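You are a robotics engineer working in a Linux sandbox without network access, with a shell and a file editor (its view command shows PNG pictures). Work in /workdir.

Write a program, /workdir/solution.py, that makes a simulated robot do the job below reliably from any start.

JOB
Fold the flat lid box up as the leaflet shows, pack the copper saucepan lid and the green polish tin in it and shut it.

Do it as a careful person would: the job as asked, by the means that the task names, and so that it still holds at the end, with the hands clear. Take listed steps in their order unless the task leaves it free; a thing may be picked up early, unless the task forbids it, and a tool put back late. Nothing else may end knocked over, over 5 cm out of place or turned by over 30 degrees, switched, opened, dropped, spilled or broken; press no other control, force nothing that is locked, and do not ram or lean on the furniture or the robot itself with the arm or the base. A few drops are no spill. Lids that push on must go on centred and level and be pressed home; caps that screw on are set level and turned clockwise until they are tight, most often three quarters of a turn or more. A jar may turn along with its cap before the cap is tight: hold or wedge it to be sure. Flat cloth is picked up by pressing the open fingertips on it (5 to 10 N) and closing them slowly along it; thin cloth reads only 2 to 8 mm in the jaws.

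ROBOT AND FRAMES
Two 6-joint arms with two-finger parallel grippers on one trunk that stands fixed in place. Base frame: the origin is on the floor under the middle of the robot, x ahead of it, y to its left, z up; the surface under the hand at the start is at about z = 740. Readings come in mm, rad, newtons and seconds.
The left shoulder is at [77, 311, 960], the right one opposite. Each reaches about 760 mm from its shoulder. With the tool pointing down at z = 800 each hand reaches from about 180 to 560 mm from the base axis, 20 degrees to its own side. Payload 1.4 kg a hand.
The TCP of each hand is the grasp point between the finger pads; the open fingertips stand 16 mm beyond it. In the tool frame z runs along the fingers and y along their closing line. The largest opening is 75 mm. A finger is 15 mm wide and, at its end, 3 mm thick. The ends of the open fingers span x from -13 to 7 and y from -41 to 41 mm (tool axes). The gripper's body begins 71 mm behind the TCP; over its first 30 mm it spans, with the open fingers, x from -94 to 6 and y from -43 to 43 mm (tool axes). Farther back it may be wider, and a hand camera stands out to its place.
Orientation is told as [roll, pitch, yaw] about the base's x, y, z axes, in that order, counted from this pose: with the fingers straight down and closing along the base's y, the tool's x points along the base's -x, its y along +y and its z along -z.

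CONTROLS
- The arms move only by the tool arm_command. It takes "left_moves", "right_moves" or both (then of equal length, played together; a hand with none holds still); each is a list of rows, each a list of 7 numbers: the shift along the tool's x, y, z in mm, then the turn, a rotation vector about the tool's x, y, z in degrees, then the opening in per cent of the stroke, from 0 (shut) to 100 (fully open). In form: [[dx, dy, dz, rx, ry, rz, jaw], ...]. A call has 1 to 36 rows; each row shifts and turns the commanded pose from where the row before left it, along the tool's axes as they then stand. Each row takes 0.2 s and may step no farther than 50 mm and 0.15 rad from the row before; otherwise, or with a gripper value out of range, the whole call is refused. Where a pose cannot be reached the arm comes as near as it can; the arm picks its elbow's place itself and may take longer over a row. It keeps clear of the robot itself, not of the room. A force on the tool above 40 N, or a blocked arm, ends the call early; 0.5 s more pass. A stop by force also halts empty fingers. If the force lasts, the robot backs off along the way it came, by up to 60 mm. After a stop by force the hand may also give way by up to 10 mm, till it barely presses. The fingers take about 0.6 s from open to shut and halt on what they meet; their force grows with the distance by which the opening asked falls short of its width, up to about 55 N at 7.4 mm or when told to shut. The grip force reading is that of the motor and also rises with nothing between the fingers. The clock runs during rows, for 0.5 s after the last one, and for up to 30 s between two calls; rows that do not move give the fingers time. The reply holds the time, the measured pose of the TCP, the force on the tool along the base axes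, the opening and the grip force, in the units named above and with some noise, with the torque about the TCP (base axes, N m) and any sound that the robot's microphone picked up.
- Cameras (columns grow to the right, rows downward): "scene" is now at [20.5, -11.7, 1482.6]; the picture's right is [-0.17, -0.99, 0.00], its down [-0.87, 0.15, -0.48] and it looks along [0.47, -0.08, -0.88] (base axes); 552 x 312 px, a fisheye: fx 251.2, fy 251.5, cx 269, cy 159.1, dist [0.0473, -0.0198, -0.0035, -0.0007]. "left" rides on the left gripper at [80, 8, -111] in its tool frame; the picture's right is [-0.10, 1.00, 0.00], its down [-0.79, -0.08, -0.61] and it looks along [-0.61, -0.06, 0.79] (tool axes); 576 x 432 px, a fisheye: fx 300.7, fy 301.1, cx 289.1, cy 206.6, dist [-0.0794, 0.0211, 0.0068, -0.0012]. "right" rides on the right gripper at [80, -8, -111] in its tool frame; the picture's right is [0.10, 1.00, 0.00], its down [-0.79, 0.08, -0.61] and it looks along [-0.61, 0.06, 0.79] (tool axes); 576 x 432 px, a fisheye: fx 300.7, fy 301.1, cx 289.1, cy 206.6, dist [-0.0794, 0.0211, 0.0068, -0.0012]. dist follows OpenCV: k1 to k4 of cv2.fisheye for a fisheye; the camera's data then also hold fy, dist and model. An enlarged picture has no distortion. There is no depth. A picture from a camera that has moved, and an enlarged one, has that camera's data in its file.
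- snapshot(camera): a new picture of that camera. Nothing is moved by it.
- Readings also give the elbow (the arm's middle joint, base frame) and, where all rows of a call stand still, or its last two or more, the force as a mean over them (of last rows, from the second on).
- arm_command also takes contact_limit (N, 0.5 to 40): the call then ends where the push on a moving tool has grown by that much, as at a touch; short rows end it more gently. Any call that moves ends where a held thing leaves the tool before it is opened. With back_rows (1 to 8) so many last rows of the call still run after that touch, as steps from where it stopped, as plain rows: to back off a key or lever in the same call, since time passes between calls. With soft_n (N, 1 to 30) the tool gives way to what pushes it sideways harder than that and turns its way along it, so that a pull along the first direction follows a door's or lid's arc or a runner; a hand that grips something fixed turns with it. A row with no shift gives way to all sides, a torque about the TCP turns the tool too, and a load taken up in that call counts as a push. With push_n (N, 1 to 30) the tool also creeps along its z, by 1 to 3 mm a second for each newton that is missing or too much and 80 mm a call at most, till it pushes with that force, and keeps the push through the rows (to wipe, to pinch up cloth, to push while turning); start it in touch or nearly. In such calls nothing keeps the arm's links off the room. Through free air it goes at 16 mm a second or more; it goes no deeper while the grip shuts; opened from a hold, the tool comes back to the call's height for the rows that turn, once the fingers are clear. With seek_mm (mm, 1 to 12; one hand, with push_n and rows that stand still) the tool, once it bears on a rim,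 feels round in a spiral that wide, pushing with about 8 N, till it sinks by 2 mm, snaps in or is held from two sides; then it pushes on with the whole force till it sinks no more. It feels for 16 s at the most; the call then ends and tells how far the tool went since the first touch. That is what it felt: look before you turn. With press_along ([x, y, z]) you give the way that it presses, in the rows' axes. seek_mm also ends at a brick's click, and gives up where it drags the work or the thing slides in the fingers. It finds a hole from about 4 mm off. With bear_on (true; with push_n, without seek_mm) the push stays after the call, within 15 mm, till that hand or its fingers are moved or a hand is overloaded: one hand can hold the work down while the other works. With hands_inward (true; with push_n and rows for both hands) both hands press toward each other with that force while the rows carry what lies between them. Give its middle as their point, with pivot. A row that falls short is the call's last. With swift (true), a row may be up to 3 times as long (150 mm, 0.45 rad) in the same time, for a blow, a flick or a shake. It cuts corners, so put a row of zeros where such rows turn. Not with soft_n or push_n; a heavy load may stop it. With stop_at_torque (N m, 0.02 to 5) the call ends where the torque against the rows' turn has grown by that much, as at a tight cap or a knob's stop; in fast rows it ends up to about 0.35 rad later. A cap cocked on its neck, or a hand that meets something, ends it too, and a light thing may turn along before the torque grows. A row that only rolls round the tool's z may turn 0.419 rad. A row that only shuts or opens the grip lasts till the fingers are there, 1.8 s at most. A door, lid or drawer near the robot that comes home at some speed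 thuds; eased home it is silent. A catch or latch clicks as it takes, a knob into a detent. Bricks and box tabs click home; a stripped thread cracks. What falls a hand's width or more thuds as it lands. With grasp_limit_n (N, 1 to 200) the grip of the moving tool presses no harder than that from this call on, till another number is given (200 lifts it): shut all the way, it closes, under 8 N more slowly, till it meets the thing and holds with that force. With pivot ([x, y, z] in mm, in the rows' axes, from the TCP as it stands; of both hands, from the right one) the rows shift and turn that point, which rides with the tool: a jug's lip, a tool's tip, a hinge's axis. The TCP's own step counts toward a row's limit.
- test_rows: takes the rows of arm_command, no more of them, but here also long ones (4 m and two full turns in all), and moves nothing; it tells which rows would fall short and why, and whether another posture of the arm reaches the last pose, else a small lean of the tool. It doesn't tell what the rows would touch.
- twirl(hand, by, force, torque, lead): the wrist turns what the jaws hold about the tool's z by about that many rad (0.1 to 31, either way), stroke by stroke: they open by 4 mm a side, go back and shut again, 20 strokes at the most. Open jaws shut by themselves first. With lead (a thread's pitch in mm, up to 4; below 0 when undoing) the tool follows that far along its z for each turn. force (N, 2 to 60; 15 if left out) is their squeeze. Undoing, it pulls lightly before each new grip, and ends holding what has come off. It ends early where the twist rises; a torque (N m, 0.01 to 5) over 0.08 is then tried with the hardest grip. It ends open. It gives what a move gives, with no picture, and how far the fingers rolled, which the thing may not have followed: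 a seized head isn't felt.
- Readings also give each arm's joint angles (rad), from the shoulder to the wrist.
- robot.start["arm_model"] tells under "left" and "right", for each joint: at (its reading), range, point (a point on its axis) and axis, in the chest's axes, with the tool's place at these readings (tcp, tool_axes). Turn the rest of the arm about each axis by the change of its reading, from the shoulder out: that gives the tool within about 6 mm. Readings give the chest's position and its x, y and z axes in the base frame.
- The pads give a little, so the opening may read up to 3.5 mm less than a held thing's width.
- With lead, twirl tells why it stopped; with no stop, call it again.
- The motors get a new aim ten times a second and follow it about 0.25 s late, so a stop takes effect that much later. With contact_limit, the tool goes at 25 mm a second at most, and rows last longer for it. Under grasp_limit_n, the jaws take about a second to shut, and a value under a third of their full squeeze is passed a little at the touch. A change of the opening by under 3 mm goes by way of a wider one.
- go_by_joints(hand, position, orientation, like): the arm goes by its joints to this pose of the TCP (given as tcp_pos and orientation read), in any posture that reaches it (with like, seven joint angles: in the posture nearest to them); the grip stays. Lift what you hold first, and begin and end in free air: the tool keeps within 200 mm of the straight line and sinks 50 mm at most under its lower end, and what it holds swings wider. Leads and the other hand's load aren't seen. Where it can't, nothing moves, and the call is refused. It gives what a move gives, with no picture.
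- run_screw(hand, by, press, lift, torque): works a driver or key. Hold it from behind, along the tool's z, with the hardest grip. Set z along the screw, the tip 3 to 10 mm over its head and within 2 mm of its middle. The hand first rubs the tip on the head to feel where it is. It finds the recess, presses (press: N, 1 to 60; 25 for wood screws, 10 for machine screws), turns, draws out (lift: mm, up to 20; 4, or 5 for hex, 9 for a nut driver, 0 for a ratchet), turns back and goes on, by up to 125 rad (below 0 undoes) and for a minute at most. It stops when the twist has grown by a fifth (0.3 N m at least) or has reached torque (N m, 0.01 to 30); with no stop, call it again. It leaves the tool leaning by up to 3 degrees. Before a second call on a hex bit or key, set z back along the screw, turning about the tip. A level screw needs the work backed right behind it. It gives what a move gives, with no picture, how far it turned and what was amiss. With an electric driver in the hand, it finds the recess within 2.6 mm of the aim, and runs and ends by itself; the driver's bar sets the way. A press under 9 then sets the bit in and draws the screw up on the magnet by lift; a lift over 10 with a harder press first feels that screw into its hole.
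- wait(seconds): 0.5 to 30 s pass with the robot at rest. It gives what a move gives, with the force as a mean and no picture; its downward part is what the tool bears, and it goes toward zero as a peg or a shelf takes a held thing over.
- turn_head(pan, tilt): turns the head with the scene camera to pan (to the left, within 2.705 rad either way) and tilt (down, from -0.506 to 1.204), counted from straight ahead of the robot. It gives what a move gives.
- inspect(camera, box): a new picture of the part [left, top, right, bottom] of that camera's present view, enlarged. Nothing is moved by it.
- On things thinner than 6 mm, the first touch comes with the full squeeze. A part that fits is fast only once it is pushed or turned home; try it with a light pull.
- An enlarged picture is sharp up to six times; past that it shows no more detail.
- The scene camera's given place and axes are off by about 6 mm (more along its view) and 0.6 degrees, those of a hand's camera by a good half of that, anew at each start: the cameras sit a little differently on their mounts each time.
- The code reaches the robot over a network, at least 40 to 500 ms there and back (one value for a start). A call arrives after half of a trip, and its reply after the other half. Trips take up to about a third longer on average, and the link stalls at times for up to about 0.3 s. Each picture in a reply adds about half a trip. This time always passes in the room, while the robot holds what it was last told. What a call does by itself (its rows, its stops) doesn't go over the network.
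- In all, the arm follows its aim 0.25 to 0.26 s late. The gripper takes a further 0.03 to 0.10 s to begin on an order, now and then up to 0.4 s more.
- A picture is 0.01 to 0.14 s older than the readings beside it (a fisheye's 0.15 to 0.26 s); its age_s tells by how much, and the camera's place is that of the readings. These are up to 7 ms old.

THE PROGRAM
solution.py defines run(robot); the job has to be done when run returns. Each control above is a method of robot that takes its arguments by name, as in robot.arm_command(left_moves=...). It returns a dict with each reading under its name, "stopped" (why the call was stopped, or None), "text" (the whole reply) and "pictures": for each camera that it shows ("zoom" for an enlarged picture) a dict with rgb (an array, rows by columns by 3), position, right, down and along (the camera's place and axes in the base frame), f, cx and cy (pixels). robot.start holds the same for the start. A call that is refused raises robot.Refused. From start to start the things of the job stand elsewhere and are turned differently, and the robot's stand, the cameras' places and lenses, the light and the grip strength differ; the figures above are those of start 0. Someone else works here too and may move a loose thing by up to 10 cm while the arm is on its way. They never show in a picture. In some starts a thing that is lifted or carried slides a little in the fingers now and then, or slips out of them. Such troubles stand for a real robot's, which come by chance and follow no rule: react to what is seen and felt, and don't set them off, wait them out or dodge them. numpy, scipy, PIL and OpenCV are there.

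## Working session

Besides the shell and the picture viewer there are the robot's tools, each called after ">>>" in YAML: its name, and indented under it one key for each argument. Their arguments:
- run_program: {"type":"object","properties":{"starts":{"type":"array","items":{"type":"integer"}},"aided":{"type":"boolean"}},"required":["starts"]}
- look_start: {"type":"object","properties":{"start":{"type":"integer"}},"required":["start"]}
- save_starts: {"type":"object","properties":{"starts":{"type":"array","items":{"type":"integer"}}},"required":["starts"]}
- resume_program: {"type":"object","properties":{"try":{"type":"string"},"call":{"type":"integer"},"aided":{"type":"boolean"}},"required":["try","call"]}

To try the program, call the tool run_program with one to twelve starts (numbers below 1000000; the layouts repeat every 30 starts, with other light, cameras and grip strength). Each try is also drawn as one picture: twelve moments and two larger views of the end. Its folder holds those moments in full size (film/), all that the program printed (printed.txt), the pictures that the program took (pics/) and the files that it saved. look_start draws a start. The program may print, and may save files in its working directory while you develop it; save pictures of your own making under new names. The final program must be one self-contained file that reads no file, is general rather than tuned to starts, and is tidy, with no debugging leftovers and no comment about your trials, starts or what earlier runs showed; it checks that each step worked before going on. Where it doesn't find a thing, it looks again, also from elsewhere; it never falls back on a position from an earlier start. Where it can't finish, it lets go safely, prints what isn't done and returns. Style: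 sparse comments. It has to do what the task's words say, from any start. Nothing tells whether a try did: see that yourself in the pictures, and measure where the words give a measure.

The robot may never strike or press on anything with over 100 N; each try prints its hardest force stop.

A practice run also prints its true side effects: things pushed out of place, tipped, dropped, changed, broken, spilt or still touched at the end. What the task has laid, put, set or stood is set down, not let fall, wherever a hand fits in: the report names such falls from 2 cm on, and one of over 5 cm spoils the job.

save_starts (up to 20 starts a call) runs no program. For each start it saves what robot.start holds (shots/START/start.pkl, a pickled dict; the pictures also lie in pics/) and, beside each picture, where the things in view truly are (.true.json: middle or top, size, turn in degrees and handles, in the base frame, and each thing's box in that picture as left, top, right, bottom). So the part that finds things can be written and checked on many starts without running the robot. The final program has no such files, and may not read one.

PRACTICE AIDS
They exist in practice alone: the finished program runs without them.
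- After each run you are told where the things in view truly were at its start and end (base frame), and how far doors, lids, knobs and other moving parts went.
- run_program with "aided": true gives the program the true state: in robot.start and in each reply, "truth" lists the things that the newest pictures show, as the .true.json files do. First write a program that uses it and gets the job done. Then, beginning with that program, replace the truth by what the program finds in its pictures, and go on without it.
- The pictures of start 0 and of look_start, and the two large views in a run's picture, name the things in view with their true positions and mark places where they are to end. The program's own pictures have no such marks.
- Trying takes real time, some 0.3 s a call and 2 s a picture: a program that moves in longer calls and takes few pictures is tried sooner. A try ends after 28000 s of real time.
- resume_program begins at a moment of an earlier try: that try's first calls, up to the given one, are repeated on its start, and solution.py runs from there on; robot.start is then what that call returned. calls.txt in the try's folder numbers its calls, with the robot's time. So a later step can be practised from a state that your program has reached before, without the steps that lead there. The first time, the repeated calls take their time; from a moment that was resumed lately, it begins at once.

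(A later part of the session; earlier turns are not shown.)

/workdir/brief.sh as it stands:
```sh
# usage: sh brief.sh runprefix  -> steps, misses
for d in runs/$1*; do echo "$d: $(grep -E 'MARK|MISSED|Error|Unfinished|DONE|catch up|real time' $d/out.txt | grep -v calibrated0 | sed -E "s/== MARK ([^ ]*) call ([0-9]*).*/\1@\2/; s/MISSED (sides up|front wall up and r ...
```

>>> run_program:
  starts: [11,12,14,17,19,23,26,28,29,67,68,138]
  aided: true

```text
start 11: the program ran to its end; ended at 946 s after 496 calls; force stops 0; side effects: none; picture: runs/069_start11/film.png
truly, at the start (base frame, mm): flat lid box middle [431.0, 17.0, 741.0], turned -10.0 degrees; copper saucepan lid middle [451.0, 428.0, 755.0], turned -159.0 degrees; flat lid box inside top [431.0, 19.0, 743.0], turned -10.0 degrees; green polish tin middle [602.0, -223.0, 749.0], turned 65.0 degrees; flat lid box left lid wing middle [354.0, 261.0, 741.0], turned to 0.0 degrees (shut 90.0, open 0.0); flat lid box left back ear middle [324.0, 151.0, 741.0], turned to 0.0 degrees (shut 90.0, open 0.0); flat lid box lid middle [470.0, 237.0, 741.0], turned to 0.0 degrees (shut 90.0, open 0.0); flat lid box back wall middle [451.0, 130.0, 741.0], turned to -0.0 degrees (shut 90.0, open 0.0); flat lid box left side middle [304.0, 40.0, 741.0], turned to 0.0 degrees (shut 90.0, open 0.0); flat lid box lid flap middle [488.0, 340.0, 741.0], turned to 0.0 degrees (shut 90.0, open 0.0); flat lid box right lid wing middle [587.0, 220.0, 741.0], turned to 0.0 degrees (shut 90.0, open 0.0); flat lid box right back ear middle [578.0, 106.0, 741.0], turned to 0.0 degrees (shut 90.0, open 0.0); flat lid box left front ear middle [284.0, -71.0, 741.0], turned to -0.0 degrees (shut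 90.0, open 0.0); flat lid box right side middle [558.0, -5.0, 741.0], turned to 0.0 degrees (shut 90.0, open 0.0); flat lid box inner wall middle [400.0, -156.0, 741.0], turned to -0.0 degrees (shut 90.0, open 0.0); flat lid box front wall middle [411.0, -95.0, 741.0], turned to -0.0 degrees (shut 90.0, open 0.0)
truly, at the end (base frame, mm): flat lid box middle [390.0, -10.0, 741.0], turned 4.0 degrees; copper saucepan lid middle [419.0, -8.0, 758.0], turned 118.0 degrees; flat lid box inside top [390.0, -8.0, 743.0], turned 4.0 degrees
truly, parts that move: flat lid box left lid wing turns from 90 (shut) to 0 (open) degrees: 0 at the start, -0.4 to 153.2 on the way, 88.1 at the end; flat lid box left back ear turns from 90 (shut) to 0 (open) degrees: 0 at the start, -5.7 to 167 on the way, 89.6 at the end; flat lid box lid turns from 90 (shut) to 0 (open) degrees: 0 at the start, -1 to 91.8 on the way, 91.5 at the end; flat lid box back wall turns from 90 (shut) to 0 (open) degrees: -0 at the start, -2.4 to 90.4 on the way, 87.7 at the end; flat lid box left side turns from 90 (shut) to 0 (open) degrees: 0 at the start, 0 to 137.5 on the way, 89.5 at the end; flat lid box lid flap turns from 90 (shut) to 0 (open) degrees: 0 at the start, -20.9 to 137.4 on the way, 88.2 at the end; flat lid box right lid wing turns from 90 (shut) to 0 (open) degrees: 0 at the start, 0 to 154.5 on the way, 88.1 at the end; flat lid box right back ear turns from 90 (shut) to 0 (open) degrees: 0 at the start, -1.8 to 169 on the way, 89.7 at the end

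start 12: the program ran to its end; ended at 1026 s after 440 calls; force stops 0; side effects: none; picture: runs/069_start12/film.png
truly, at the start (base frame, mm): flat lid box middle [491.0, 71.0, 741.0], turned -1.0 degrees; copper saucepan lid middle [427.0, 512.0, 755.0], turned -132.0 degrees; flat lid box inside top [492.0, 73.0, 743.0], turned -1.0 degrees; green polish tin middle [422.0, -285.0, 749.0], turned -172.0 degrees; flat lid box left front ear middle [360.0, -38.0, 741.0], turned to -0.0 degrees (shut 90.0, open 0.0); flat lid box left side middle [362.0, 74.0, 741.0], turned to 0.0 degrees (shut 90.0, open 0.0); flat lid box wall top middle [488.0, -74.0, 741.0], turned to -0.0 degrees (shut 90.0, open 0.0); flat lid box inner wall middle [487.0, -104.0, 741.0], turned to -0.0 degrees (shut 90.0, open 0.0); flat lid box front wall middle [489.0, -43.0, 741.0], turned to -0.0 degrees (shut 90.0, open 0.0); flat lid box left back ear middle [365.0, 187.0, 741.0], turned to 0.0 degrees (shut 90.0, open 0.0); flat lid box left lid wing middle [379.0, 301.0, 741.0], turned to 0.0 degrees (shut 90.0, open 0.0); flat lid box right front ear middle [618.0, -44.0, 741.0], turned to -0.0 degrees (shut 90.0, open 0.0); flat lid box back wall middle [494.0, 186.0, 741.0], turned to -0.0 degrees (shut 90.0, open 0.0); flat lid box lid flap middle [499.0, 399.0, 741.0], turned to 0.0 degrees (shut 90.0, open 0.0); flat lid box right side middle [621.0, 68.0, 741.0], turned to 0.0 degrees (shut 90.0, open 0.0); flat lid box lid middle [497.0, 294.0, 741.0], turned to 0.0 degrees (shut 90.0, open 0.0)
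truly, at the end (base frame, mm): flat lid box middle [391.0, -27.0, 741.0], turned 8.0 degrees; copper saucepan lid middle [420.0, -22.0, 758.0], turned 146.0 degrees; flat lid box inside top [391.0, -25.0, 743.0], turned 8.0 degrees; green polish tin middle [332.0, -44.0, 752.0], turned -151.0 degrees
truly, parts that move: flat lid box left front ear turns from 90 (shut) to 0 (open) degrees: -0 at the start, -17.3 to 131.6 on the way, 89.6 at the end; flat lid box left side turns from 90 (shut) to 0 (open) degrees: 0 at the start, 0 to 142.7 on the way, 89.7 at the end; flat lid box wall top turns from 90 (shut) to 0 (open) degrees: -0 at the start, -0 to 98.1 on the way, 85.6 at the end; flat lid box inner wall turns from 90 (shut) to 0 (open) degrees: -0 at the start, -0 to 109.1 on the way, 93.7 at the end; flat lid box front wall turns from 90 (shut) to 0 (open) degrees: -0 at the start, -0 to 90.6 on the way, 89.5 at the end; flat lid box left back ear turns from 90 (shut) to 0 (open) degrees: 0 at the start, -17.3 to 168.7 on the way, 91.3 at the end; flat lid box left lid wing turns from 90 (shut) to 0 (open) degrees: 0 at the start, -0.2 to 155.4 on the way, 90.3 at the end; flat lid box right front ear turns from 90 (shut) to 0 (open) degrees: -0 at the start, -1.9 to 134.5 on the way, 89.6 at the end

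start 14: the program ran to its end; ended at 272 s after 182 calls; force stops 0; side effects: none; picture: runs/069_start14/film.png
truly, at the start (base frame, mm): flat lid box middle [363.0, 100.0, 741.0], turned 7.0 degrees; copper saucepan lid middle [516.0, 495.0, 755.0], turned -5.0 degrees; flat lid box inside top [363.0, 101.0, 743.0], turned 7.0 degrees; green polish tin middle [385.0, -284.0, 749.0], turned 93.0 degrees; flat lid box left front ear middle [250.0, -29.0, 741.0], turned to -0.0 degrees (shut 90.0, open 0.0); flat lid box front wall middle [378.0, -14.0, 741.0], turned to -0.0 degrees (shut 90.0, open 0.0); flat lid box wall top middle [382.0, -44.0, 741.0], turned to -0.0 degrees (shut 90.0, open 0.0); flat lid box inner wall middle [386.0, -74.0, 741.0], turned to -0.0 degrees (shut 90.0, open 0.0); flat lid box left side middle [235.0, 83.0, 741.0], turned to 0.0 degrees (shut 90.0, open 0.0); flat lid box lid flap middle [320.0, 424.0, 741.0], turned to 0.0 degrees (shut 90.0, open 0.0); flat lid box left back ear middle [220.0, 194.0, 741.0], turned to 0.0 degrees (shut 90.0, open 0.0); flat lid box right front ear middle [505.0, 5.0, 741.0], turned to -0.0 degrees (shut 90.0, open 0.0); flat lid box left lid wing middle [216.0, 309.0, 741.0], turned to 0.0 degrees (shut 90.0, open 0.0); flat lid box back wall middle [348.0, 213.0, 741.0], turned to -0.0 degrees (shut 90.0, open 0.0); flat lid box right side middle [491.0, 116.0, 741.0], turned to 0.0 degrees (shut 90.0, open 0.0); flat lid box lid middle [334.0, 321.0, 741.0], turned to 0.0 degrees (shut 90.0, open 0.0)
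truly, at the end (base frame, mm): flat lid box middle [363.0, 100.0, 741.0], turned 7.0 degrees; copper saucepan lid middle [522.0, 498.0, 755.0], turned -4.0 degrees; flat lid box inside top [363.0, 101.0, 743.0], turned 7.0 degrees; green polish tin middle [385.0, -284.0, 749.0], turned 93.0 degrees; flat lid box lid flap middle [320.0, 424.0, 741.0], turned to 0.0 degrees (shut 90.0, open 0.0); flat lid box left lid wing middle [216.0, 309.0, 741.0], turned to 0.0 degrees (shut 90.0, open 0.0); flat lid box lid middle [334.0, 321.0, 741.0], turned to 0.0 degrees (shut 90.0, open 0.0); flat lid box right lid wing middle [451.0, 340.0, 741.0], turned to 0.0 degrees (shut 90.0, open 0.0); flat lid box back wall middle [348.0, 213.0, 741.0], turned to -0.0 degrees (shut 90.0, open 0.0); flat lid box left back ear middle [220.0, 194.0, 741.0], turned to 0.0 degrees (shut 90.0, open 0.0); flat lid box right back ear middle [476.0, 228.0, 741.0], turned to 0.0 degrees (shut 90.0, open 0.0)
truly, parts that move: flat lid box left front ear turns from 90 (shut) to 0 (open) degrees: -0 at the start, -0 to -0 on the way, -0 at the end; flat lid box front wall turns from 90 (shut) to 0 (open) degrees: -0 at the start, -0 to -0 on the way, -0 at the end; flat lid box wall top turns from 90 (shut) to 0 (open) degrees: -0 at the start, -0 to -0 on the way, -0 at the end; flat lid box inner wall turns from 90 (shut) to 0 (open) degrees: -0 at the start, -0 to -0 on the way, -0 at the end; flat lid box left side turns from 90 (shut) to 0 (open) degrees: 0 at the start, 0 to 0 on the way, 0 at the end; flat lid box lid flap turns from 90 (shut) to 0 (open) degrees: 0 at the start, 0 to 0 on the way, 0 at the end; flat lid box left back ear turns from 90 (shut) to 0 (open) degrees: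 0 at the start, 0 to 0 on the way, 0 at the end; flat lid box right front ear turns from 90 (shut) to 0 (open) degrees: -0 at the start, -0 to -0 on the way, -0 at the end

start 17: the program ran to its end; ended at 872 s after 456 calls; force stops 0; side effects: none; picture: runs/069_start17/film.png
truly, at the start (base frame, mm): flat lid box middle [412.0, -109.0, 741.0], turned 16.0 degrees; copper saucepan lid middle [407.0, 410.0, 755.0], turned 61.0 degrees; flat lid box inside top [411.0, -108.0, 743.0], turned 16.0 degrees; green polish tin middle [407.0, -403.0, 749.0], turned 111.0 degrees; flat lid box left side middle [288.0, -146.0, 741.0], turned to 0.0 degrees (shut 90.0, open 0.0); flat lid box left front ear middle [319.0, -254.0, 741.0], turned to -0.0 degrees (shut 90.0, open 0.0); flat lid box left back ear middle [256.0, -38.0, 741.0], turned to 0.0 degrees (shut 90.0, open 0.0); flat lid box front wall middle [444.0, -219.0, 741.0], turned to -0.0 degrees (shut 90.0, open 0.0); flat lid box back wall middle [379.0, 0.0, 741.0], turned to -0.0 degrees (shut 90.0, open 0.0); flat lid box wall top middle [452.0, -249.0, 741.0], turned to -0.0 degrees (shut 90.0, open 0.0); flat lid box lid flap middle [319.0, 205.0, 741.0], turned to 0.0 degrees (shut 90.0, open 0.0); flat lid box inner wall middle [461.0, -278.0, 741.0], turned to -0.0 degrees (shut 90.0, open 0.0); flat lid box left lid wing middle [234.0, 75.0, 741.0], turned to 0.0 degrees (shut 90.0, open 0.0); flat lid box right side middle [536.0, -73.0, 741.0], turned to 0.0 degrees (shut 90.0, open 0.0); flat lid box lid middle [349.0, 105.0, 741.0], turned to 0.0 degrees (shut 90.0, open 0.0); flat lid box right front ear middle [567.0, -181.0, 741.0], turned to -0.0 degrees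 (shut 90.0, open 0.0)
truly, at the end (base frame, mm): flat lid box middle [348.0, -38.0, 741.0], turned 0.0 degrees; copper saucepan lid middle [378.0, -36.0, 758.0], turned -17.0 degrees; flat lid box inside top [348.0, -36.0, 743.0], turned 0.0 degrees; flat lid box wall top middle [347.0, -121.0, 797.0], turned to 84.8 degrees (shut 90.0, open 0.0); flat lid box left front ear middle [275.0, -121.0, 769.0], turned to 89.6 degrees (shut 90.0, open 0.0)
truly, parts that move: flat lid box left side turns from 90 (shut) to 0 (open) degrees: 0 at the start, 0 to 134.8 on the way, 89.5 at the end; flat lid box left front ear turns from 90 (shut) to 0 (open) degrees: -0 at the start, -1.5 to 131 on the way, 89.6 at the end; flat lid box left back ear turns from 90 (shut) to 0 (open) degrees: 0 at the start, -1.4 to 165.6 on the way, 89.8 at the end; flat lid box front wall turns from 90 (shut) to 0 (open) degrees: -0 at the start, -0 to 90.6 on the way, 89.5 at the end; flat lid box back wall turns from 90 (shut) to 0 (open) degrees: -0 at the start, -2.5 to 90.3 on the way, 87.9 at the end; flat lid box wall top turns from 90 (shut) to 0 (open) degrees: -0 at the start, -0 to 97.3 on the way, 84.8 at the end; flat lid box lid flap turns from 90 (shut) to 0 (open) degrees: 0 at the start, -20.7 to 137.9 on the way, 87.9 at the end; flat lid box inner wall turns from 90 (shut) to 0 (open) degrees: -0 at the start, -0 to 109.3 on the way, 94.4 at the end

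start 19: the program ran to its end; ended at 865 s after 426 calls; force stops 0; side effects: none; picture: runs/069_start19/film.png
truly, at the start (base frame, mm): flat lid box middle [504.0, -27.0, 741.0], turned 33.0 degrees; copper saucepan lid middle [455.0, 443.0, 755.0], turned 86.0 degrees; flat lid box inside top [503.0, -26.0, 743.0], turned 33.0 degrees; green polish tin middle [562.0, -337.0, 749.0], turned -51.0 degrees; flat lid box left side middle [395.0, -97.0, 741.0], turned to 0.0 degrees (shut 90.0, open 0.0); flat lid box left back ear middle [334.0, -2.0, 741.0], turned to 0.0 degrees (shut 90.0, open 0.0); flat lid box left front ear middle [456.0, -192.0, 741.0], turned to -0.0 degrees (shut 90.0, open 0.0); flat lid box left lid wing middle [282.0, 99.0, 741.0], turned to 0.0 degrees (shut 90.0, open 0.0); flat lid box back wall middle [442.0, 69.0, 741.0], turned to -0.0 degrees (shut 90.0, open 0.0); flat lid box lid flap middle [327.0, 248.0, 741.0], turned to 0.0 degrees (shut 90.0, open 0.0); flat lid box front wall middle [566.0, -124.0, 741.0], turned to -0.0 degrees (shut 90.0, open 0.0); flat lid box wall top middle [582.0, -150.0, 741.0], turned to -0.0 degrees (shut 90.0, open 0.0); flat lid box lid middle [383.0, 160.0, 741.0], turned to -0.0 degrees (shut 90.0, open 0.0); flat lid box inner wall middle [599.0, -175.0, 741.0], turned to -0.0 degrees (shut 90.0, open 0.0); flat lid box right lid wing middle [481.0, 227.0, 741.0], turned to 0.0 degrees (shut 90.0, open 0.0); flat lid box right side middle [613.0, 42.0, 741.0], turned to 0.0 degrees (shut 90.0, open 0.0)
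truly, at the end (base frame, mm): flat lid box middle [380.0, -15.0, 741.0], turned 7.0 degrees; copper saucepan lid middle [410.0, -8.0, 758.0], turned 14.0 degrees; flat lid box inside top [380.0, -14.0, 743.0], turned 7.0 degrees
truly, parts that move: flat lid box left side turns from 90 (shut) to 0 (open) degrees: 0 at the start, 0 to 137.5 on the way, 89.4 at the end; flat lid box left back ear turns from 90 (shut) to 0 (open) degrees: 0 at the start, -5.7 to 166.5 on the way, 89.7 at the end; flat lid box left front ear turns from 90 (shut) to 0 (open) degrees: -0 at the start, -5.8 to 131.8 on the way, 89.6 at the end; flat lid box left lid wing turns from 90 (shut) to 0 (open) degrees: 0 at the start, -0.2 to 153.9 on the way, 88.2 at the end; flat lid box back wall turns from 90 (shut) to 0 (open) degrees: -0 at the start, -2.5 to 90.4 on the way, 87.7 at the end; flat lid box lid flap turns from 90 (shut) to 0 (open) degrees: 0 at the start, -21 to 138 on the way, 88.3 at the end; flat lid box front wall turns from 90 (shut) to 0 (open) degrees: -0 at the start, -0 to 90.5 on the way, 89.5 at the end; flat lid box wall top turns from 90 (shut) to 0 (open) degrees: -0 at the start, -0 to 95.9 on the way, 84.5 at the end

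start 23: the program ran to its end; ended at 863 s after 465 calls; force stops 0; side effects: none; picture: runs/069_start23/film.png
truly, at the start (base frame, mm): flat lid box middle [483.0, 128.0, 741.0], turned -11.0 degrees; copper saucepan lid middle [396.0, 625.0, 755.0], turned -84.0 degrees; flat lid box inside top [483.0, 129.0, 743.0], turned -11.0 degrees; green polish tin middle [371.0, -277.0, 749.0], turned -165.0 degrees; flat lid box left lid wing middle [408.0, 373.0, 741.0], turned to 0.0 degrees (shut 90.0, open 0.0); flat lid box lid flap middle [543.0, 450.0, 741.0], turned to 0.0 degrees (shut 90.0, open 0.0); flat lid box left back ear middle [377.0, 262.0, 741.0], turned to 0.0 degrees (shut 90.0, open 0.0); flat lid box lid middle [524.0, 347.0, 741.0], turned to 0.0 degrees (shut 90.0, open 0.0); flat lid box inner wall middle [450.0, -45.0, 741.0], turned to -0.0 degrees (shut 90.0, open 0.0)
truly, at the end (base frame, mm): flat lid box middle [387.0, -7.0, 741.0], turned 4.0 degrees; copper saucepan lid middle [415.0, -4.0, 758.0], turned 177.0 degrees; flat lid box inside top [387.0, -5.0, 743.0], turned 4.0 degrees
truly, parts that move: flat lid box left lid wing turns from 90 (shut) to 0 (open) degrees: 0 at the start, 0 to 155 on the way, 89.3 at the end; flat lid box lid flap turns from 90 (shut) to 0 (open) degrees: 0 at the start, -21.6 to 137 on the way, 88 at the end; flat lid box left back ear turns from 90 (shut) to 0 (open) degrees: 0 at the start, -1.9 to 168.7 on the way, 90.7 at the end; flat lid box lid turns from 90 (shut) to 0 (open) degrees: 0 at the start, -1 to 91.9 on the way, 91.7 at the end; flat lid box inner wall turns from 90 (shut) to 0 (open) degrees: -0 at the start, -0 to 109.3 on the way, 95.5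 at the end; flat lid box back wall turns from 90 (shut) to 0 (open) degrees: -0 at the start, -2.4 to 90.5 on the way, 87.8 at the end; flat lid box left side turns from 90 (shut) to 0 (open) degrees: 0 at the start, 0 to 135.3 on the way, 89.5 at the end; flat lid box left front ear turns from 90 (shut) to 0 (open) degrees: -0 at the start, -1.9 to 132.3 on the way, 89.6 at the end

start 26: the program ran to its end; ended at 1126 s after 752 calls; force stops 3, the hardest at 45 N; side effects: none; picture: runs/069_start26/film.png
truly, at the start (base frame, mm): flat lid box middle [456.0, -29.0, 741.0], turned -6.0 degrees; copper saucepan lid middle [444.0, 472.0, 755.0], turned -147.0 degrees; flat lid box inside top [456.0, -28.0, 743.0], turned -6.0 degrees; green polish tin middle [592.0, -218.0, 749.0], turned 67.0 degrees; flat lid box left lid wing middle [363.0, 209.0, 741.0], turned to 0.0 degrees (shut 90.0, open 0.0); flat lid box left back ear middle [340.0, 97.0, 741.0], turned to 0.0 degrees (shut 90.0, open 0.0); flat lid box lid middle [480.0, 193.0, 741.0], turned to 0.0 degrees (shut 90.0, open 0.0); flat lid box left side middle [328.0, -15.0, 741.0], turned to 0.0 degrees (shut 90.0, open 0.0); flat lid box back wall middle [468.0, 84.0, 741.0], turned to -0.0 degrees (shut 90.0, open 0.0); flat lid box lid flap middle [492.0, 296.0, 741.0], turned to 0.0 degrees (shut 90.0, open 0.0); flat lid box inner wall middle [437.0, -204.0, 741.0], turned to -0.0 degrees (shut 90.0, open 0.0); flat lid box wall top middle [440.0, -174.0, 741.0], turned to -0.0 degrees (shut 90.0, open 0.0); flat lid box left front ear middle [315.0, -127.0, 741.0], turned to -0.0 degrees (shut 90.0, open 0.0); flat lid box right lid wing middle [598.0, 183.0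, 741.0], turned to 0.0 degrees (shut 90.0, open 0.0); flat lid box right back ear middle [596.0, 68.0, 741.0], turned to 0.0 degrees (shut 90.0, open 0.0); flat lid box front wall middle [444.0, -143.0, 741.0], turned to -0.0 degrees (shut 90.0, open 0.0)
truly, at the end (base frame, mm): flat lid box middle [412.0, -76.0, 741.0], turned -4.0 degrees; copper saucepan lid middle [444.0, 472.0, 755.0], turned -147.0 degrees; flat lid box inside top [412.0, -74.0, 743.0], turned -4.0 degrees; green polish tin middle [471.0, -434.0, 749.0], turned 70.0 degrees; flat lid box inner wall middle [400.0, -251.0, 742.0], turned to -0.0 degrees (shut 90.0, open 0.0); flat lid box left front ear middle [297.0, -181.0, 768.0], turned to -0.5 degrees (shut 90.0, open 0.0); flat lid box lid flap middle [433.0, 251.0, 742.0], turned to 0.0 degrees (shut 90.0, open 0.0); flat lid box wall top middle [402.0, -221.0, 742.0], turned to -0.0 degrees (shut 90.0, open 0.0); flat lid box front wall middle [404.0, -190.0, 742.0], turned to 0.1 degrees (shut 90.0, open 0.0); flat lid box left lid wing middle [308.0, 158.0, 742.0], turned to 0.1 degrees (shut 90.0, open 0.0)
truly, parts that move: flat lid box left lid wing turns from 90 (shut) to 0 (open) degrees: 0 at the start, 0 to 0.1 on the way, 0.1 at the end; flat lid box left back ear turns from 90 (shut) to 0 (open) degrees: 0 at the start, -5 to 0 on the way, -0.5 at the end; flat lid box lid turns from 90 (shut) to 0 (open) degrees: 0 at the start, -0.1 to 0.2 on the way, -0 at the end; flat lid box left side turns from 90 (shut) to 0 (open) degrees: 0 at the start, 0 to 137.1 on the way, 77.9 at the end; flat lid box back wall turns from 90 (shut) to 0 (open) degrees: -0 at the start, -0.5 to 0.4 on the way, 0 at the end; flat lid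 box lid flap turns from 90 (shut) to 0 (open) degrees: 0 at the start, 0 to 0 on the way, 0 at the end; flat lid box inner wall turns from 90 (shut) to 0 (open) degrees: -0 at the start, -0 to -0 on the way, -0 at the end; flat lid box wall top turns from 90 (shut) to 0 (open) degrees: -0 at the start, -0 to -0 on the way, -0 at the end

start 28: the program ran to its end; ended at 832 s after 434 calls; force stops 0; side effects: none; picture: runs/069_start28/film.png
truly, at the start (base frame, mm): flat lid box middle [505.0, -107.0, 741.0], turned 21.0 degrees; copper saucepan lid middle [415.0, 317.0, 755.0], turned -73.0 degrees; flat lid box inside top [504.0, -106.0, 743.0], turned 21.0 degrees; green polish tin middle [433.0, -440.0, 749.0], turned 29.0 degrees; flat lid box left side middle [385.0, -154.0, 741.0], turned to 0.0 degrees (shut 90.0, open 0.0); flat lid box left front ear middle [426.0, -259.0, 741.0], turned to -0.0 degrees (shut 90.0, open 0.0); flat lid box left back ear middle [344.0, -49.0, 741.0], turned to 0.0 degrees (shut 90.0, open 0.0); flat lid box front wall middle [547.0, -214.0, 741.0], turned to -0.0 degrees (shut 90.0, open 0.0); flat lid box wall top middle [558.0, -242.0, 741.0], turned to -0.0 degrees (shut 90.0, open 0.0); flat lid box inner wall middle [569.0, -271.0, 741.0], turned to -0.0 degrees (shut 90.0, open 0.0); flat lid box back wall middle [463.0, -1.0, 741.0], turned to -0.0 degrees (shut 90.0, open 0.0); flat lid box left lid wing middle [312.0, 61.0, 741.0], turned to 0.0 degrees (shut 90.0, open 0.0); flat lid box lid flap middle [386.0, 198.0, 741.0], turned to 0.0 degrees (shut 90.0, open 0.0); flat lid box right side middle [625.0, -60.0, 741.0], turned to 0.0 degrees (shut 90.0, open 0.0); flat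 lid box right front ear middle [666.0, -165.0, 741.0], turned to -0.0 degrees (shut 90.0, open 0.0); flat lid box lid middle [424.0, 101.0, 741.0], turned to 0.0 degrees (shut 90.0, open 0.0)
truly, at the end (base frame, mm): flat lid box middle [361.0, -38.0, 741.0], turned -1.0 degrees; copper saucepan lid middle [391.0, -36.0, 758.0], turned -148.0 degrees; flat lid box inside top [361.0, -36.0, 743.0], turned -1.0 degrees
truly, parts that move: flat lid box left side turns from 90 (shut) to 0 (open) degrees: 0 at the start, 0 to 139.9 on the way, 89.6 at the end; flat lid box left front ear turns from 90 (shut) to 0 (open) degrees: -0 at the start, -10.6 to 132.4 on the way, 89.6 at the end; flat lid box left back ear turns from 90 (shut) to 0 (open) degrees: 0 at the start, -10.6 to 168.4 on the way, 89.6 at the end; flat lid box front wall turns from 90 (shut) to 0 (open) degrees: -0 at the start, -0 to 90.8 on the way, 89.5 at the end; flat lid box wall top turns from 90 (shut) to 0 (open) degrees: -0 at the start, -0 to 97.7 on the way, 87 at the end; flat lid box inner wall turns from 90 (shut) to 0 (open) degrees: -0 at the start, -0 to 109.1 on the way, 92.3 at the end; flat lid box back wall turns from 90 (shut) to 0 (open) degrees: -0 at the start, -2.5 to 90.4 on the way, 87.7 at the end; flat lid box left lid wing turns from 90 (shut) to 0 (open) degrees: 0 at the start, -0.2 to 153.1 on the way, 88.1 at the end

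start 29: the program ran to its end; ended at 945 s after 462 calls; force stops 0; side effects: none; picture: runs/069_start29/film.png
truly, at the start (base frame, mm): flat lid box middle [417.0, -74.0, 741.0], turned -6.0 degrees; copper saucepan lid middle [493.0, 387.0, 755.0], turned -112.0 degrees; flat lid box inside top [417.0, -73.0, 743.0], turned -6.0 degrees; green polish tin middle [474.0, -357.0, 749.0], turned -135.0 degrees; flat lid box front wall middle [405.0, -188.0, 741.0], turned to -0.0 degrees (shut 90.0, open 0.0); flat lid box wall top middle [402.0, -219.0, 741.0], turned to -0.0 degrees (shut 90.0, open 0.0); flat lid box left front ear middle [277.0, -173.0, 741.0], turned to -0.0 degrees (shut 90.0, open 0.0); flat lid box inner wall middle [399.0, -249.0, 741.0], turned to -0.0 degrees (shut 90.0, open 0.0); flat lid box left side middle [288.0, -61.0, 741.0], turned to 0.0 degrees (shut 90.0, open 0.0); flat lid box right front ear middle [534.0, -200.0, 741.0], turned to -0.0 degrees (shut 90.0, open 0.0); flat lid box right side middle [545.0, -88.0, 741.0], turned to 0.0 degrees (shut 90.0, open 0.0); flat lid box back wall middle [429.0, 39.0, 741.0], turned to -0.0 degrees (shut 90.0, open 0.0); flat lid box left back ear middle [300.0, 51.0, 741.0], turned to 0.0 degrees (shut 90.0, open 0.0); flat lid box right back ear middle [557.0, 24.0, 741.0], turned to 0.0 degrees (shut 90.0, open 0.0); flat lid box lid flap middle [451.0, 252.0, 741.0], turned to 0.0 degrees (shut 90.0, open 0.0); flat lid box lid middle [440.0, 148.0, 741.0], turned to 0.0 degrees (shut 90.0, open 0.0)
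truly, at the end (base frame, mm): flat lid box middle [385.0, -7.0, 741.0], turned 7.0 degrees; copper saucepan lid middle [415.0, -1.0, 758.0], turned -177.0 degrees
truly, parts that move: flat lid box front wall turns from 90 (shut) to 0 (open) degrees: -0 at the start, -0 to 90.5 on the way, 89.5 at the end; flat lid box wall top turns from 90 (shut) to 0 (open) degrees: -0 at the start, -0 to 97.4 on the way, 82.9 at the end; flat lid box left front ear turns from 90 (shut) to 0 (open) degrees: -0 at the start, -0.1 to 131.1 on the way, 89.6 at the end; flat lid box inner wall turns from 90 (shut) to 0 (open) degrees: -0 at the start, -0 to 109.2 on the way, 96.3 at the end; flat lid box left side turns from 90 (shut) to 0 (open) degrees: 0 at the start, 0 to 134 on the way, 89.4 at the end; flat lid box right front ear turns from 90 (shut) to 0 (open) degrees: -0 at the start, -2.4 to 131.9 on the way, 89.6 at the end; flat lid box right side turns from 90 (shut) to 0 (open) degrees: 0 at the start, 0 to 135.6 on the way, 89.4 at the end; flat lid box back wall turns from 90 (shut) to 0 (open) degrees: -0 at the start, -2.4 to 90.4 on the way, 90.4 at the end

start 67: the program ran to its end; ended at 866 s after 435 calls; force stops 0; side effects: none; picture: runs/069_start67/film.png
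truly, at the start (base frame, mm): flat lid box middle [410.0, 31.0, 741.0], turned -24.0 degrees; copper saucepan lid middle [441.0, 558.0, 755.0], turned 12.0 degrees; flat lid box inside top [411.0, 33.0, 743.0], turned -24.0 degrees; green polish tin middle [308.0, -210.0, 749.0], turned 103.0 degrees; flat lid box front wall middle [364.0, -73.0, 741.0], turned to -0.0 degrees (shut 90.0, open 0.0); flat lid box wall top middle [351.0, -101.0, 741.0], turned to -0.0 degrees (shut 90.0, open 0.0); flat lid box left back ear middle [338.0, 186.0, 741.0], turned to 0.0 degrees (shut 90.0, open 0.0); flat lid box inner wall middle [339.0, -129.0, 741.0], turned to -0.0 degrees (shut 90.0, open 0.0); flat lid box left lid wing middle [394.0, 287.0, 741.0], turned to 0.0 degrees (shut 90.0, open 0.0); flat lid box left front ear middle [247.0, -19.0, 741.0], turned to -0.0 degrees (shut 90.0, open 0.0); flat lid box left side middle [292.0, 84.0, 741.0], turned to 0.0 degrees (shut 90.0, open 0.0); flat lid box right front ear middle [482.0, -124.0, 741.0], turned to -0.0 degrees (shut 90.0, open 0.0); flat lid box back wall middle [457.0, 136.0, 741.0], turned to -0.0 degrees (shut 90.0, open 0.0); flat lid box lid middle [501.0, 235.0, 741.0], turned to 0.0 degrees (shut 90.0, open 0.0); flat lid box right side middle [528.0, -21.0, 741.0], turned to 0.0 degrees (shut 90.0, open 0.0); flat lid box lid flap middle [544.0, 331.0, 741.0], turned to 0.0 degrees (shut 90.0, open 0.0)
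truly, at the end (base frame, mm): flat lid box middle [391.0, -9.0, 741.0], turned 5.0 degrees; copper saucepan lid middle [418.0, -6.0, 758.0], turned -77.0 degrees; flat lid box inside top [390.0, -7.0, 743.0], turned 5.0 degrees
truly, parts that move: flat lid box front wall turns from 90 (shut) to 0 (open) degrees: -0 at the start, -0 to 90.5 on the way, 89.5 at the end; flat lid box wall top turns from 90 (shut) to 0 (open) degrees: -0 at the start, -0 to 96.7 on the way, 83.9 at the end; flat lid box left back ear turns from 90 (shut) to 0 (open) degrees: 0 at the start, -0.1 to 168.6 on the way, 89.7 at the end; flat lid box inner wall turns from 90 (shut) to 0 (open) degrees: -0 at the start, -0 to 109.5 on the way, 95.3 at the end; flat lid box left lid wing turns from 90 (shut) to 0 (open) degrees: 0 at the start, 0 to 154.7 on the way, 89.1 at the end; flat lid box left front ear turns from 90 (shut) to 0 (open) degrees: -0 at the start, -0 to 130.8 on the way, 89.6 at the end; flat lid box left side turns from 90 (shut) to 0 (open) degrees: 0 at the start, 0 to 133.9 on the way, 89.5 at the end; flat lid box right front ear turns from 90 (shut) to 0 (open) degrees: -0 at the start, -4.2 to 133.9 on the way, 89.6 at the end

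start 68: the program ran to its end; ended at 849 s after 442 calls; force stops 0; side effects: none; picture: runs/069_start68/film.png
truly, at the start (base frame, mm): flat lid box middle [476.0, 86.0, 741.0], turned -11.0 degrees; copper saucepan lid middle [428.0, 511.0, 755.0], turned 98.0 degrees; flat lid box inside top [477.0, 88.0, 743.0], turned -11.0 degrees; green polish tin middle [494.0, -330.0, 749.0], turned 39.0 degrees; flat lid box left back ear middle [370.0, 220.0, 741.0], turned to 0.0 degrees (shut 90.0, open 0.0); flat lid box left lid wing middle [402.0, 331.0, 741.0], turned to 0.0 degrees (shut 90.0, open 0.0); flat lid box left side middle [349.0, 110.0, 741.0], turned to 0.0 degrees (shut 90.0, open 0.0); flat lid box back wall middle [497.0, 198.0, 741.0], turned to -0.0 degrees (shut 90.0, open 0.0); flat lid box lid middle [517.0, 306.0, 741.0], turned to 0.0 degrees (shut 90.0, open 0.0); flat lid box left front ear middle [329.0, -1.0, 741.0], turned to -0.0 degrees (shut 90.0, open 0.0); flat lid box lid flap middle [536.0, 408.0, 741.0], turned to 0.0 degrees (shut 90.0, open 0.0); flat lid box front wall middle [456.0, -26.0, 741.0], turned to -0.0 degrees (shut 90.0, open 0.0); flat lid box right back ear middle [624.0, 173.0, 741.0], turned to 0.0 degrees (shut 90.0, open 0.0); flat lid box right lid wing middle [634.0, 287.0, 741.0], turned to 0.0 degrees (shut 90.0, open 0.0); flat lid box wall top middle [450.0, -57.0, 741.0], turned to -0.0 degrees (shut 90.0, open 0.0); flat lid box right side middle [603.0, 62.0, 741.0], turned to 0.0 degrees (shut 90.0, open 0.0)
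truly, at the end (base frame, mm): flat lid box middle [389.0, -15.0, 741.0], turned 8.0 degrees; copper saucepan lid middle [416.0, -10.0, 758.0], turned 10.0 degrees; flat lid box inside top [389.0, -13.0, 743.0], turned 8.0 degrees; green polish tin middle [329.0, -35.0, 752.0], turned 59.0 degrees
truly, parts that move: flat lid box left back ear turns from 90 (shut) to 0 (open) degrees: 0 at the start, -13 to 168.2 on the way, 89.7 at the end; flat lid box left lid wing turns from 90 (shut) to 0 (open) degrees: 0 at the start, 0 to 154.9 on the way, 88.6 at the end; flat lid box left side turns from 90 (shut) to 0 (open) degrees: 0 at the start, 0 to 141 on the way, 89.5 at the end; flat lid box back wall turns from 90 (shut) to 0 (open) degrees: -0 at the start, -2.4 to 90.6 on the way, 87.7 at the end; flat lid box lid turns from 90 (shut) to 0 (open) degrees: 0 at the start, -1 to 91.7 on the way, 91.6 at the end; flat lid box left front ear turns from 90 (shut) to 0 (open) degrees: -0 at the start, -13.1 to 133.7 on the way, 89.6 at the end; flat lid box lid flap turns from 90 (shut) to 0 (open) degrees: 0 at the start, -20.9 to 136.9 on the way, 88.1 at the end; flat lid box front wall turns from 90 (shut) to 0 (open) degrees: -0 at the start, -0 to 90.5 on the way, 89.5 at the end

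start 138: the program ran to its end; ended at 914 s after 480 calls; force stops 0; side effects: none; picture: runs/069_start138/film.png
truly, at the start (base frame, mm): flat lid box middle [479.0, 108.0, 741.0], turned 6.0 degrees; copper saucepan lid middle [607.0, 599.0, 755.0], turned -127.0 degrees; flat lid box inside top [479.0, 110.0, 743.0], turned 6.0 degrees; green polish tin middle [436.0, -167.0, 749.0], turned 66.0 degrees; flat lid box left front ear middle [362.0, -17.0, 741.0], turned to -0.0 degrees (shut 90.0, open 0.0); flat lid box left side middle [351.0, 95.0, 741.0], turned to 0.0 degrees (shut 90.0, open 0.0); flat lid box front wall middle [491.0, -6.0, 741.0], turned to -0.0 degrees (shut 90.0, open 0.0); flat lid box wall top middle [494.0, -36.0, 741.0], turned to -0.0 degrees (shut 90.0, open 0.0); flat lid box inner wall middle [497.0, -67.0, 741.0], turned to -0.0 degrees (shut 90.0, open 0.0); flat lid box left back ear middle [339.0, 207.0, 741.0], turned to 0.0 degrees (shut 90.0, open 0.0); flat lid box lid flap middle [445.0, 434.0, 741.0], turned to 0.0 degrees (shut 90.0, open 0.0); flat lid box left lid wing middle [338.0, 321.0, 741.0], turned to 0.0 degrees (shut 90.0, open 0.0); flat lid box back wall middle [467.0, 222.0, 741.0], turned to -0.0 degrees (shut 90.0, open 0.0); flat lid box lid middle [456.0, 330.0, 741.0], turned to 0.0 degrees (shut 90.0, open 0.0); flat lid box right front ear middle [619.0, 10.0, 741.0], turned to -0.0 degrees (shut 90.0, open 0.0); flat lid box right side middle [608.0, 122.0, 741.0], turned to 0.0 degrees (shut 90.0, open 0.0)
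truly, at the end (base frame, mm): flat lid box middle [390.0, -18.0, 741.0], turned 4.0 degrees; copper saucepan lid middle [420.0, -17.0, 758.0], turned 147.0 degrees; flat lid box inside top [390.0, -16.0, 743.0], turned 4.0 degrees
truly, parts that move: flat lid box left front ear turns from 90 (shut) to 0 (open) degrees: -0 at the start, -2.9 to 131.2 on the way, 89.6 at the end; flat lid box left side turns from 90 (shut) to 0 (open) degrees: 0 at the start, 0 to 135.9 on the way, 89.9 at the end; flat lid box front wall turns from 90 (shut) to 0 (open) degrees: -0 at the start, -0 to 90.5 on the way, 89.5 at the end; flat lid box wall top turns from 90 (shut) to 0 (open) degrees: -0 at the start, -0 to 98.3 on the way, 85.5 at the end; flat lid box inner wall turns from 90 (shut) to 0 (open) degrees: -0 at the start, -0 to 109.4 on the way, 93.7 at the end; flat lid box left back ear turns from 90 (shut) to 0 (open) degrees: 0 at the start, -2.8 to 168.1 on the way, 95 at the end; flat lid box lid flap turns from 90 (shut) to 0 (open) degrees: 0 at the start, -20.7 to 136.6 on the way, 88.1 at the end; flat lid box left lid wing turns from 90 (shut) to 0 (open) degrees: 0 at the start, 0 to 152.8 on the way, 88.3 at the end
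```

```bash
cd /workdir; sh brief.sh 069 70 | sed -E 's/back_wall0.*flap0@[0-9]*/.../' | cut -c1-1100; echo; head -30 runs/069_start14/out.txt | cut -c1-200
```

```text
runs/069_start11: blank_found0@7 sides0@90 sides1@179 sides2@230 front_ears0@249 back_ears0@266 front_wall0@284 front_wall1@306 tabs0@317 back_ears0@336 ... saucepan_lid0@448 polish_tin0@472 lid_shut0@496 DONE 'back': 88, 'lid': 93, 'flap': 60 end@496 real time 881.5313222408295 calls 496 
runs/069_start12: blank_found0@7 sides0@82 sides1@141 front_ears0@160 back_ears0@198 front_wall0@226 front_wall1@258 tabs0@269 back_ears0@288 ... saucepan_lid0@400 polish_tin0@416 lid_shut0@440 DONE 'back': 88, 'lid': 91, 'flap': 59 end@440 real time 895.6750781536102 calls 440 
runs/069_start138: blank_found0@7 sides0@95 MISS the right hand holds 0.0 mm sides1@106 sides2@165 front_ears0@193 back_ears0@212 front_wall0@240 front_wall1@280 tabs0@291 back_ears0@320 ... saucepan_lid0@440 polish_tin0@456 lid_shut0@480 DONE 'back': 86, 'lid': 92, 'flap': 73 end@480 real time 839.362889289856 calls 480 
runs/069_start14: blank_found0@7 MISS the left hand holds 0.0 mm sides0@49 MISS the left hand holds 0.0 mm sides1@61 MISS the left hand holds 0.0 mm sides2@73 MISS the left hand holds 0.0 mm sides3@85 MISS the left hand holds 0.0 mm sides4@98 MISS the left hand holds 0.0 mm sides5@110 MISS the left hand holds 0.0 mm sides6@122 MISS the left hand holds 0.0 mm sides7@134 MISS the left hand holds 0.0 mm sides8@146 MISS the left hand holds 0.0 mm sides9@158 MISS the left hand holds 0.0 mm sides10@170 MISS the left hand holds 0.0 mm sides11@182 <run_path>.Unfinished: "sides up" did not succeed end@182 real time 263.68660497665405 calls 182 
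runs/069_start17: blank_found0@7 sides0@110 sides1@127 sides2@177 front_ears0@196 back_ears0@214 front_wall0@242 front_wall1@274 tabs0@285 back_ears0@304 ... saucepan_lid0@416 polish_tin0@432 lid_shut0@456 DONE 'back': 86, 'lid': 94, 'flap': 75 end@456 real time 831.4226541519165 calls 456 
runs/069_start19: blank_found0@7 sides0@81 sides1@149 front_ears0@168 back_ears0@186 front_wall0@222 front_wall1@244 tabs0@255 back_ears0@274 ... saucepan_lid0@386 polish_tin0@402 lid_shut0@426 DONE 'back': 90, 'lid': 92, 'flap': 55 end@426 real time 817.842940568924 calls 426 
runs/069_start23: blank_found0@7 sides0@97 sides1@149 front_ears0@178 back_ears0@207 front_wall0@235 front_wall1@275 tabs0@286 back_ears0@305 ... saucepan_lid0@425 polish_tin0@441 lid_shut0@465 DONE 'back': 85, 'lid': 95, 'flap': 73 end@465 real time 841.7222290039062 calls 465 
runs/069_start26: blank_found0@7 sides0@91 sides1@107 sides2@198 MISS stopped in row 2 (right hand): the force on the tool passed its l catch up left [-3.  -4.3  8.9] [ 0.7  0.7 -0.3] sides3@276 catch up right [ 5.4  0.5 -6.1] [0.7 0.8 0.3] sides4@317 sides5@358 sides6@415 sides7@484 MISS stopped in row 3 (right hand): the force on the tool passed its l sides8@521 MISS stopped in row 6 (right hand): the force on the tool passed its l sides9@566 sides10@653 catch up right [ 7.1 -0.7 -3.3] [3.4 6.7 1.3] sides11@752 <run_path>.Unfinished: "sides up" did not succeed end@752 real time 905.1829950809479 calls 752 
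runs/069_start28: blank_found0@7 sides0@108 sides1@158 front_ears0@176 back_ears0@194 front_wall0@222 front_wall1@252 tabs0@263 back_ears0@282 ... saucepan_lid0@394 polish_tin0@410 lid_shut0@434 DONE 'back': 88, 'lid': 93, 'flap': 61 end@434 real time 788.1880826950073 calls 434 
runs/069_start29: blank_found0@7 sides0@91 sides1@107 sides2@173 front_ears0@190 back_ears0@208 back_ears1@221 front_wall0@249 front_wall1@271 tabs0@282 back_ears0@296 back_ears1@310 ... saucepan_lid0@422 polish_tin0@438 lid_shut0@462 DONE 'back': 88, 'lid': 94, 'flap': 87 end@462 real time 854.2747297286987 calls 462 
runs/069_start67: blank_found0@7 MISS the right hand holds 0.0 mm sides0@50 sides1@98 sides2@149 front_ears0@167 back_ears0@195 front_wall0@223 front_wall1@245 tabs0@256 back_ears0@275 ... saucepan_lid0@395 polish_tin0@411 lid_shut0@435 DONE 'back': 89, 'lid': 91, 'flap': 59 end@435 real time 813.2935612201691 calls 435 
runs/069_start68: blank_found0@7 sides0@92 sides1@145 front_ears0@163 back_ears0@192 front_wall0@220 front_wall1@260 tabs0@271 back_ears0@290 ... saucepan_lid0@402 polish_tin0@418 lid_shut0@442 DONE 'back': 85, 'lid': 95, 'flap': 88 end@442 real time 786.34636759758 calls 442 

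>> blank found 0
blank 1.13 [356.   98.8   7.8] 252 [-0.   0.7  4.4 -0.3 -0.1  0. ]
  seen [356.4  99.4   8. ] d[0. 0. 0.] [0]
== MARK blank_found0 call 7 time 8.1 | 363,100,0 y7 t0 
>> left hand calibrated 0
  seen [356.5  99.1   7.9] d[ 0.  -0.3 -0.1] [0]
cal residual 0.37
left 6 [ 1.1 -0.7  0.  -5.3  2.2  0.9] [-31.2  -0.7   0.9] [-1.4 -2.6 -2.2 -0.1 -0.2  0.1]
  seen [356.6  99.1   7.9] d[ 0.2 -0.3 -0.1] [0]
== MARK left_hand_calibrated0 call 23 time 32.0 | 363,100,0 y7 t0 
>> right hand calibrated 0
  seen [356.6  99.1   8. ] d[ 0.2 -0.4 -0. ] [0]
cal residual 0.28
right 6 [ 0.6  0.2  0.6  1.7  0.5 -0.2] [ 6.8 -3.3  3.4] [ 1.5 -1.4 -0.9  0.1 -0.4  0.1]
  seen [356.5  99.3   8. ] d[ 0.1 -0.2  0. ] [0]
== MARK right_hand_calibrated0 call 39 time 56.6 | 363,100,0 y7 t0 
>> sides up 0
plan [356.5  99.3   8. ] -> [356.5  99.3   8. ] -69 None
plan [356.5  99.3   8. ] -> [356.5  99.3   8. ] 18 None
{'s': 1, 'hand': 'left', 'flat': np.True_, 'roll': 12, 'lean': 4, 'yaw': 90}
plan [356.5  99.3   8. ] -> [356.5  99.3   8. ] 18 None
41 pick l at [187.9 366.4 88 ] o75.0 g0 err [-5 -2 2] F [-9 -3 1]  | 363,100,0 y7 t0
saucepan lid [507.3 495.5] [490.8 492.5] [516.0, 495.0, 755.0]
43 pick l at [181 368.1 38.5] o75.0 g0 err [-2 -1 -0] F [-9 -2 2]  |
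44 pick l at [185.5 371.3 16.9] o0.0 g40 err [-2 0 -0] F [-2 -1 0]  |
MISSED sides up the left hand holds 0.0 mm
45 back_off l at [184.1 371.3 16.2] o40.9 g0 err [-1 -0 -1] F [6 0 -1]  |
46 back_off l at [176.8 369.8 58 ] o40.9 g0 err [-0 1 -3] F [7 1 -0]  |
47 back_off l at [173.9 368.6 119.4] o40.9 g0 err [-1 -0 -3] F [8 1 -0]  |
  seen [355.9  99.1   7.8] d[-0.5 -0.4 -0.2] S-=4/0 [0]
```

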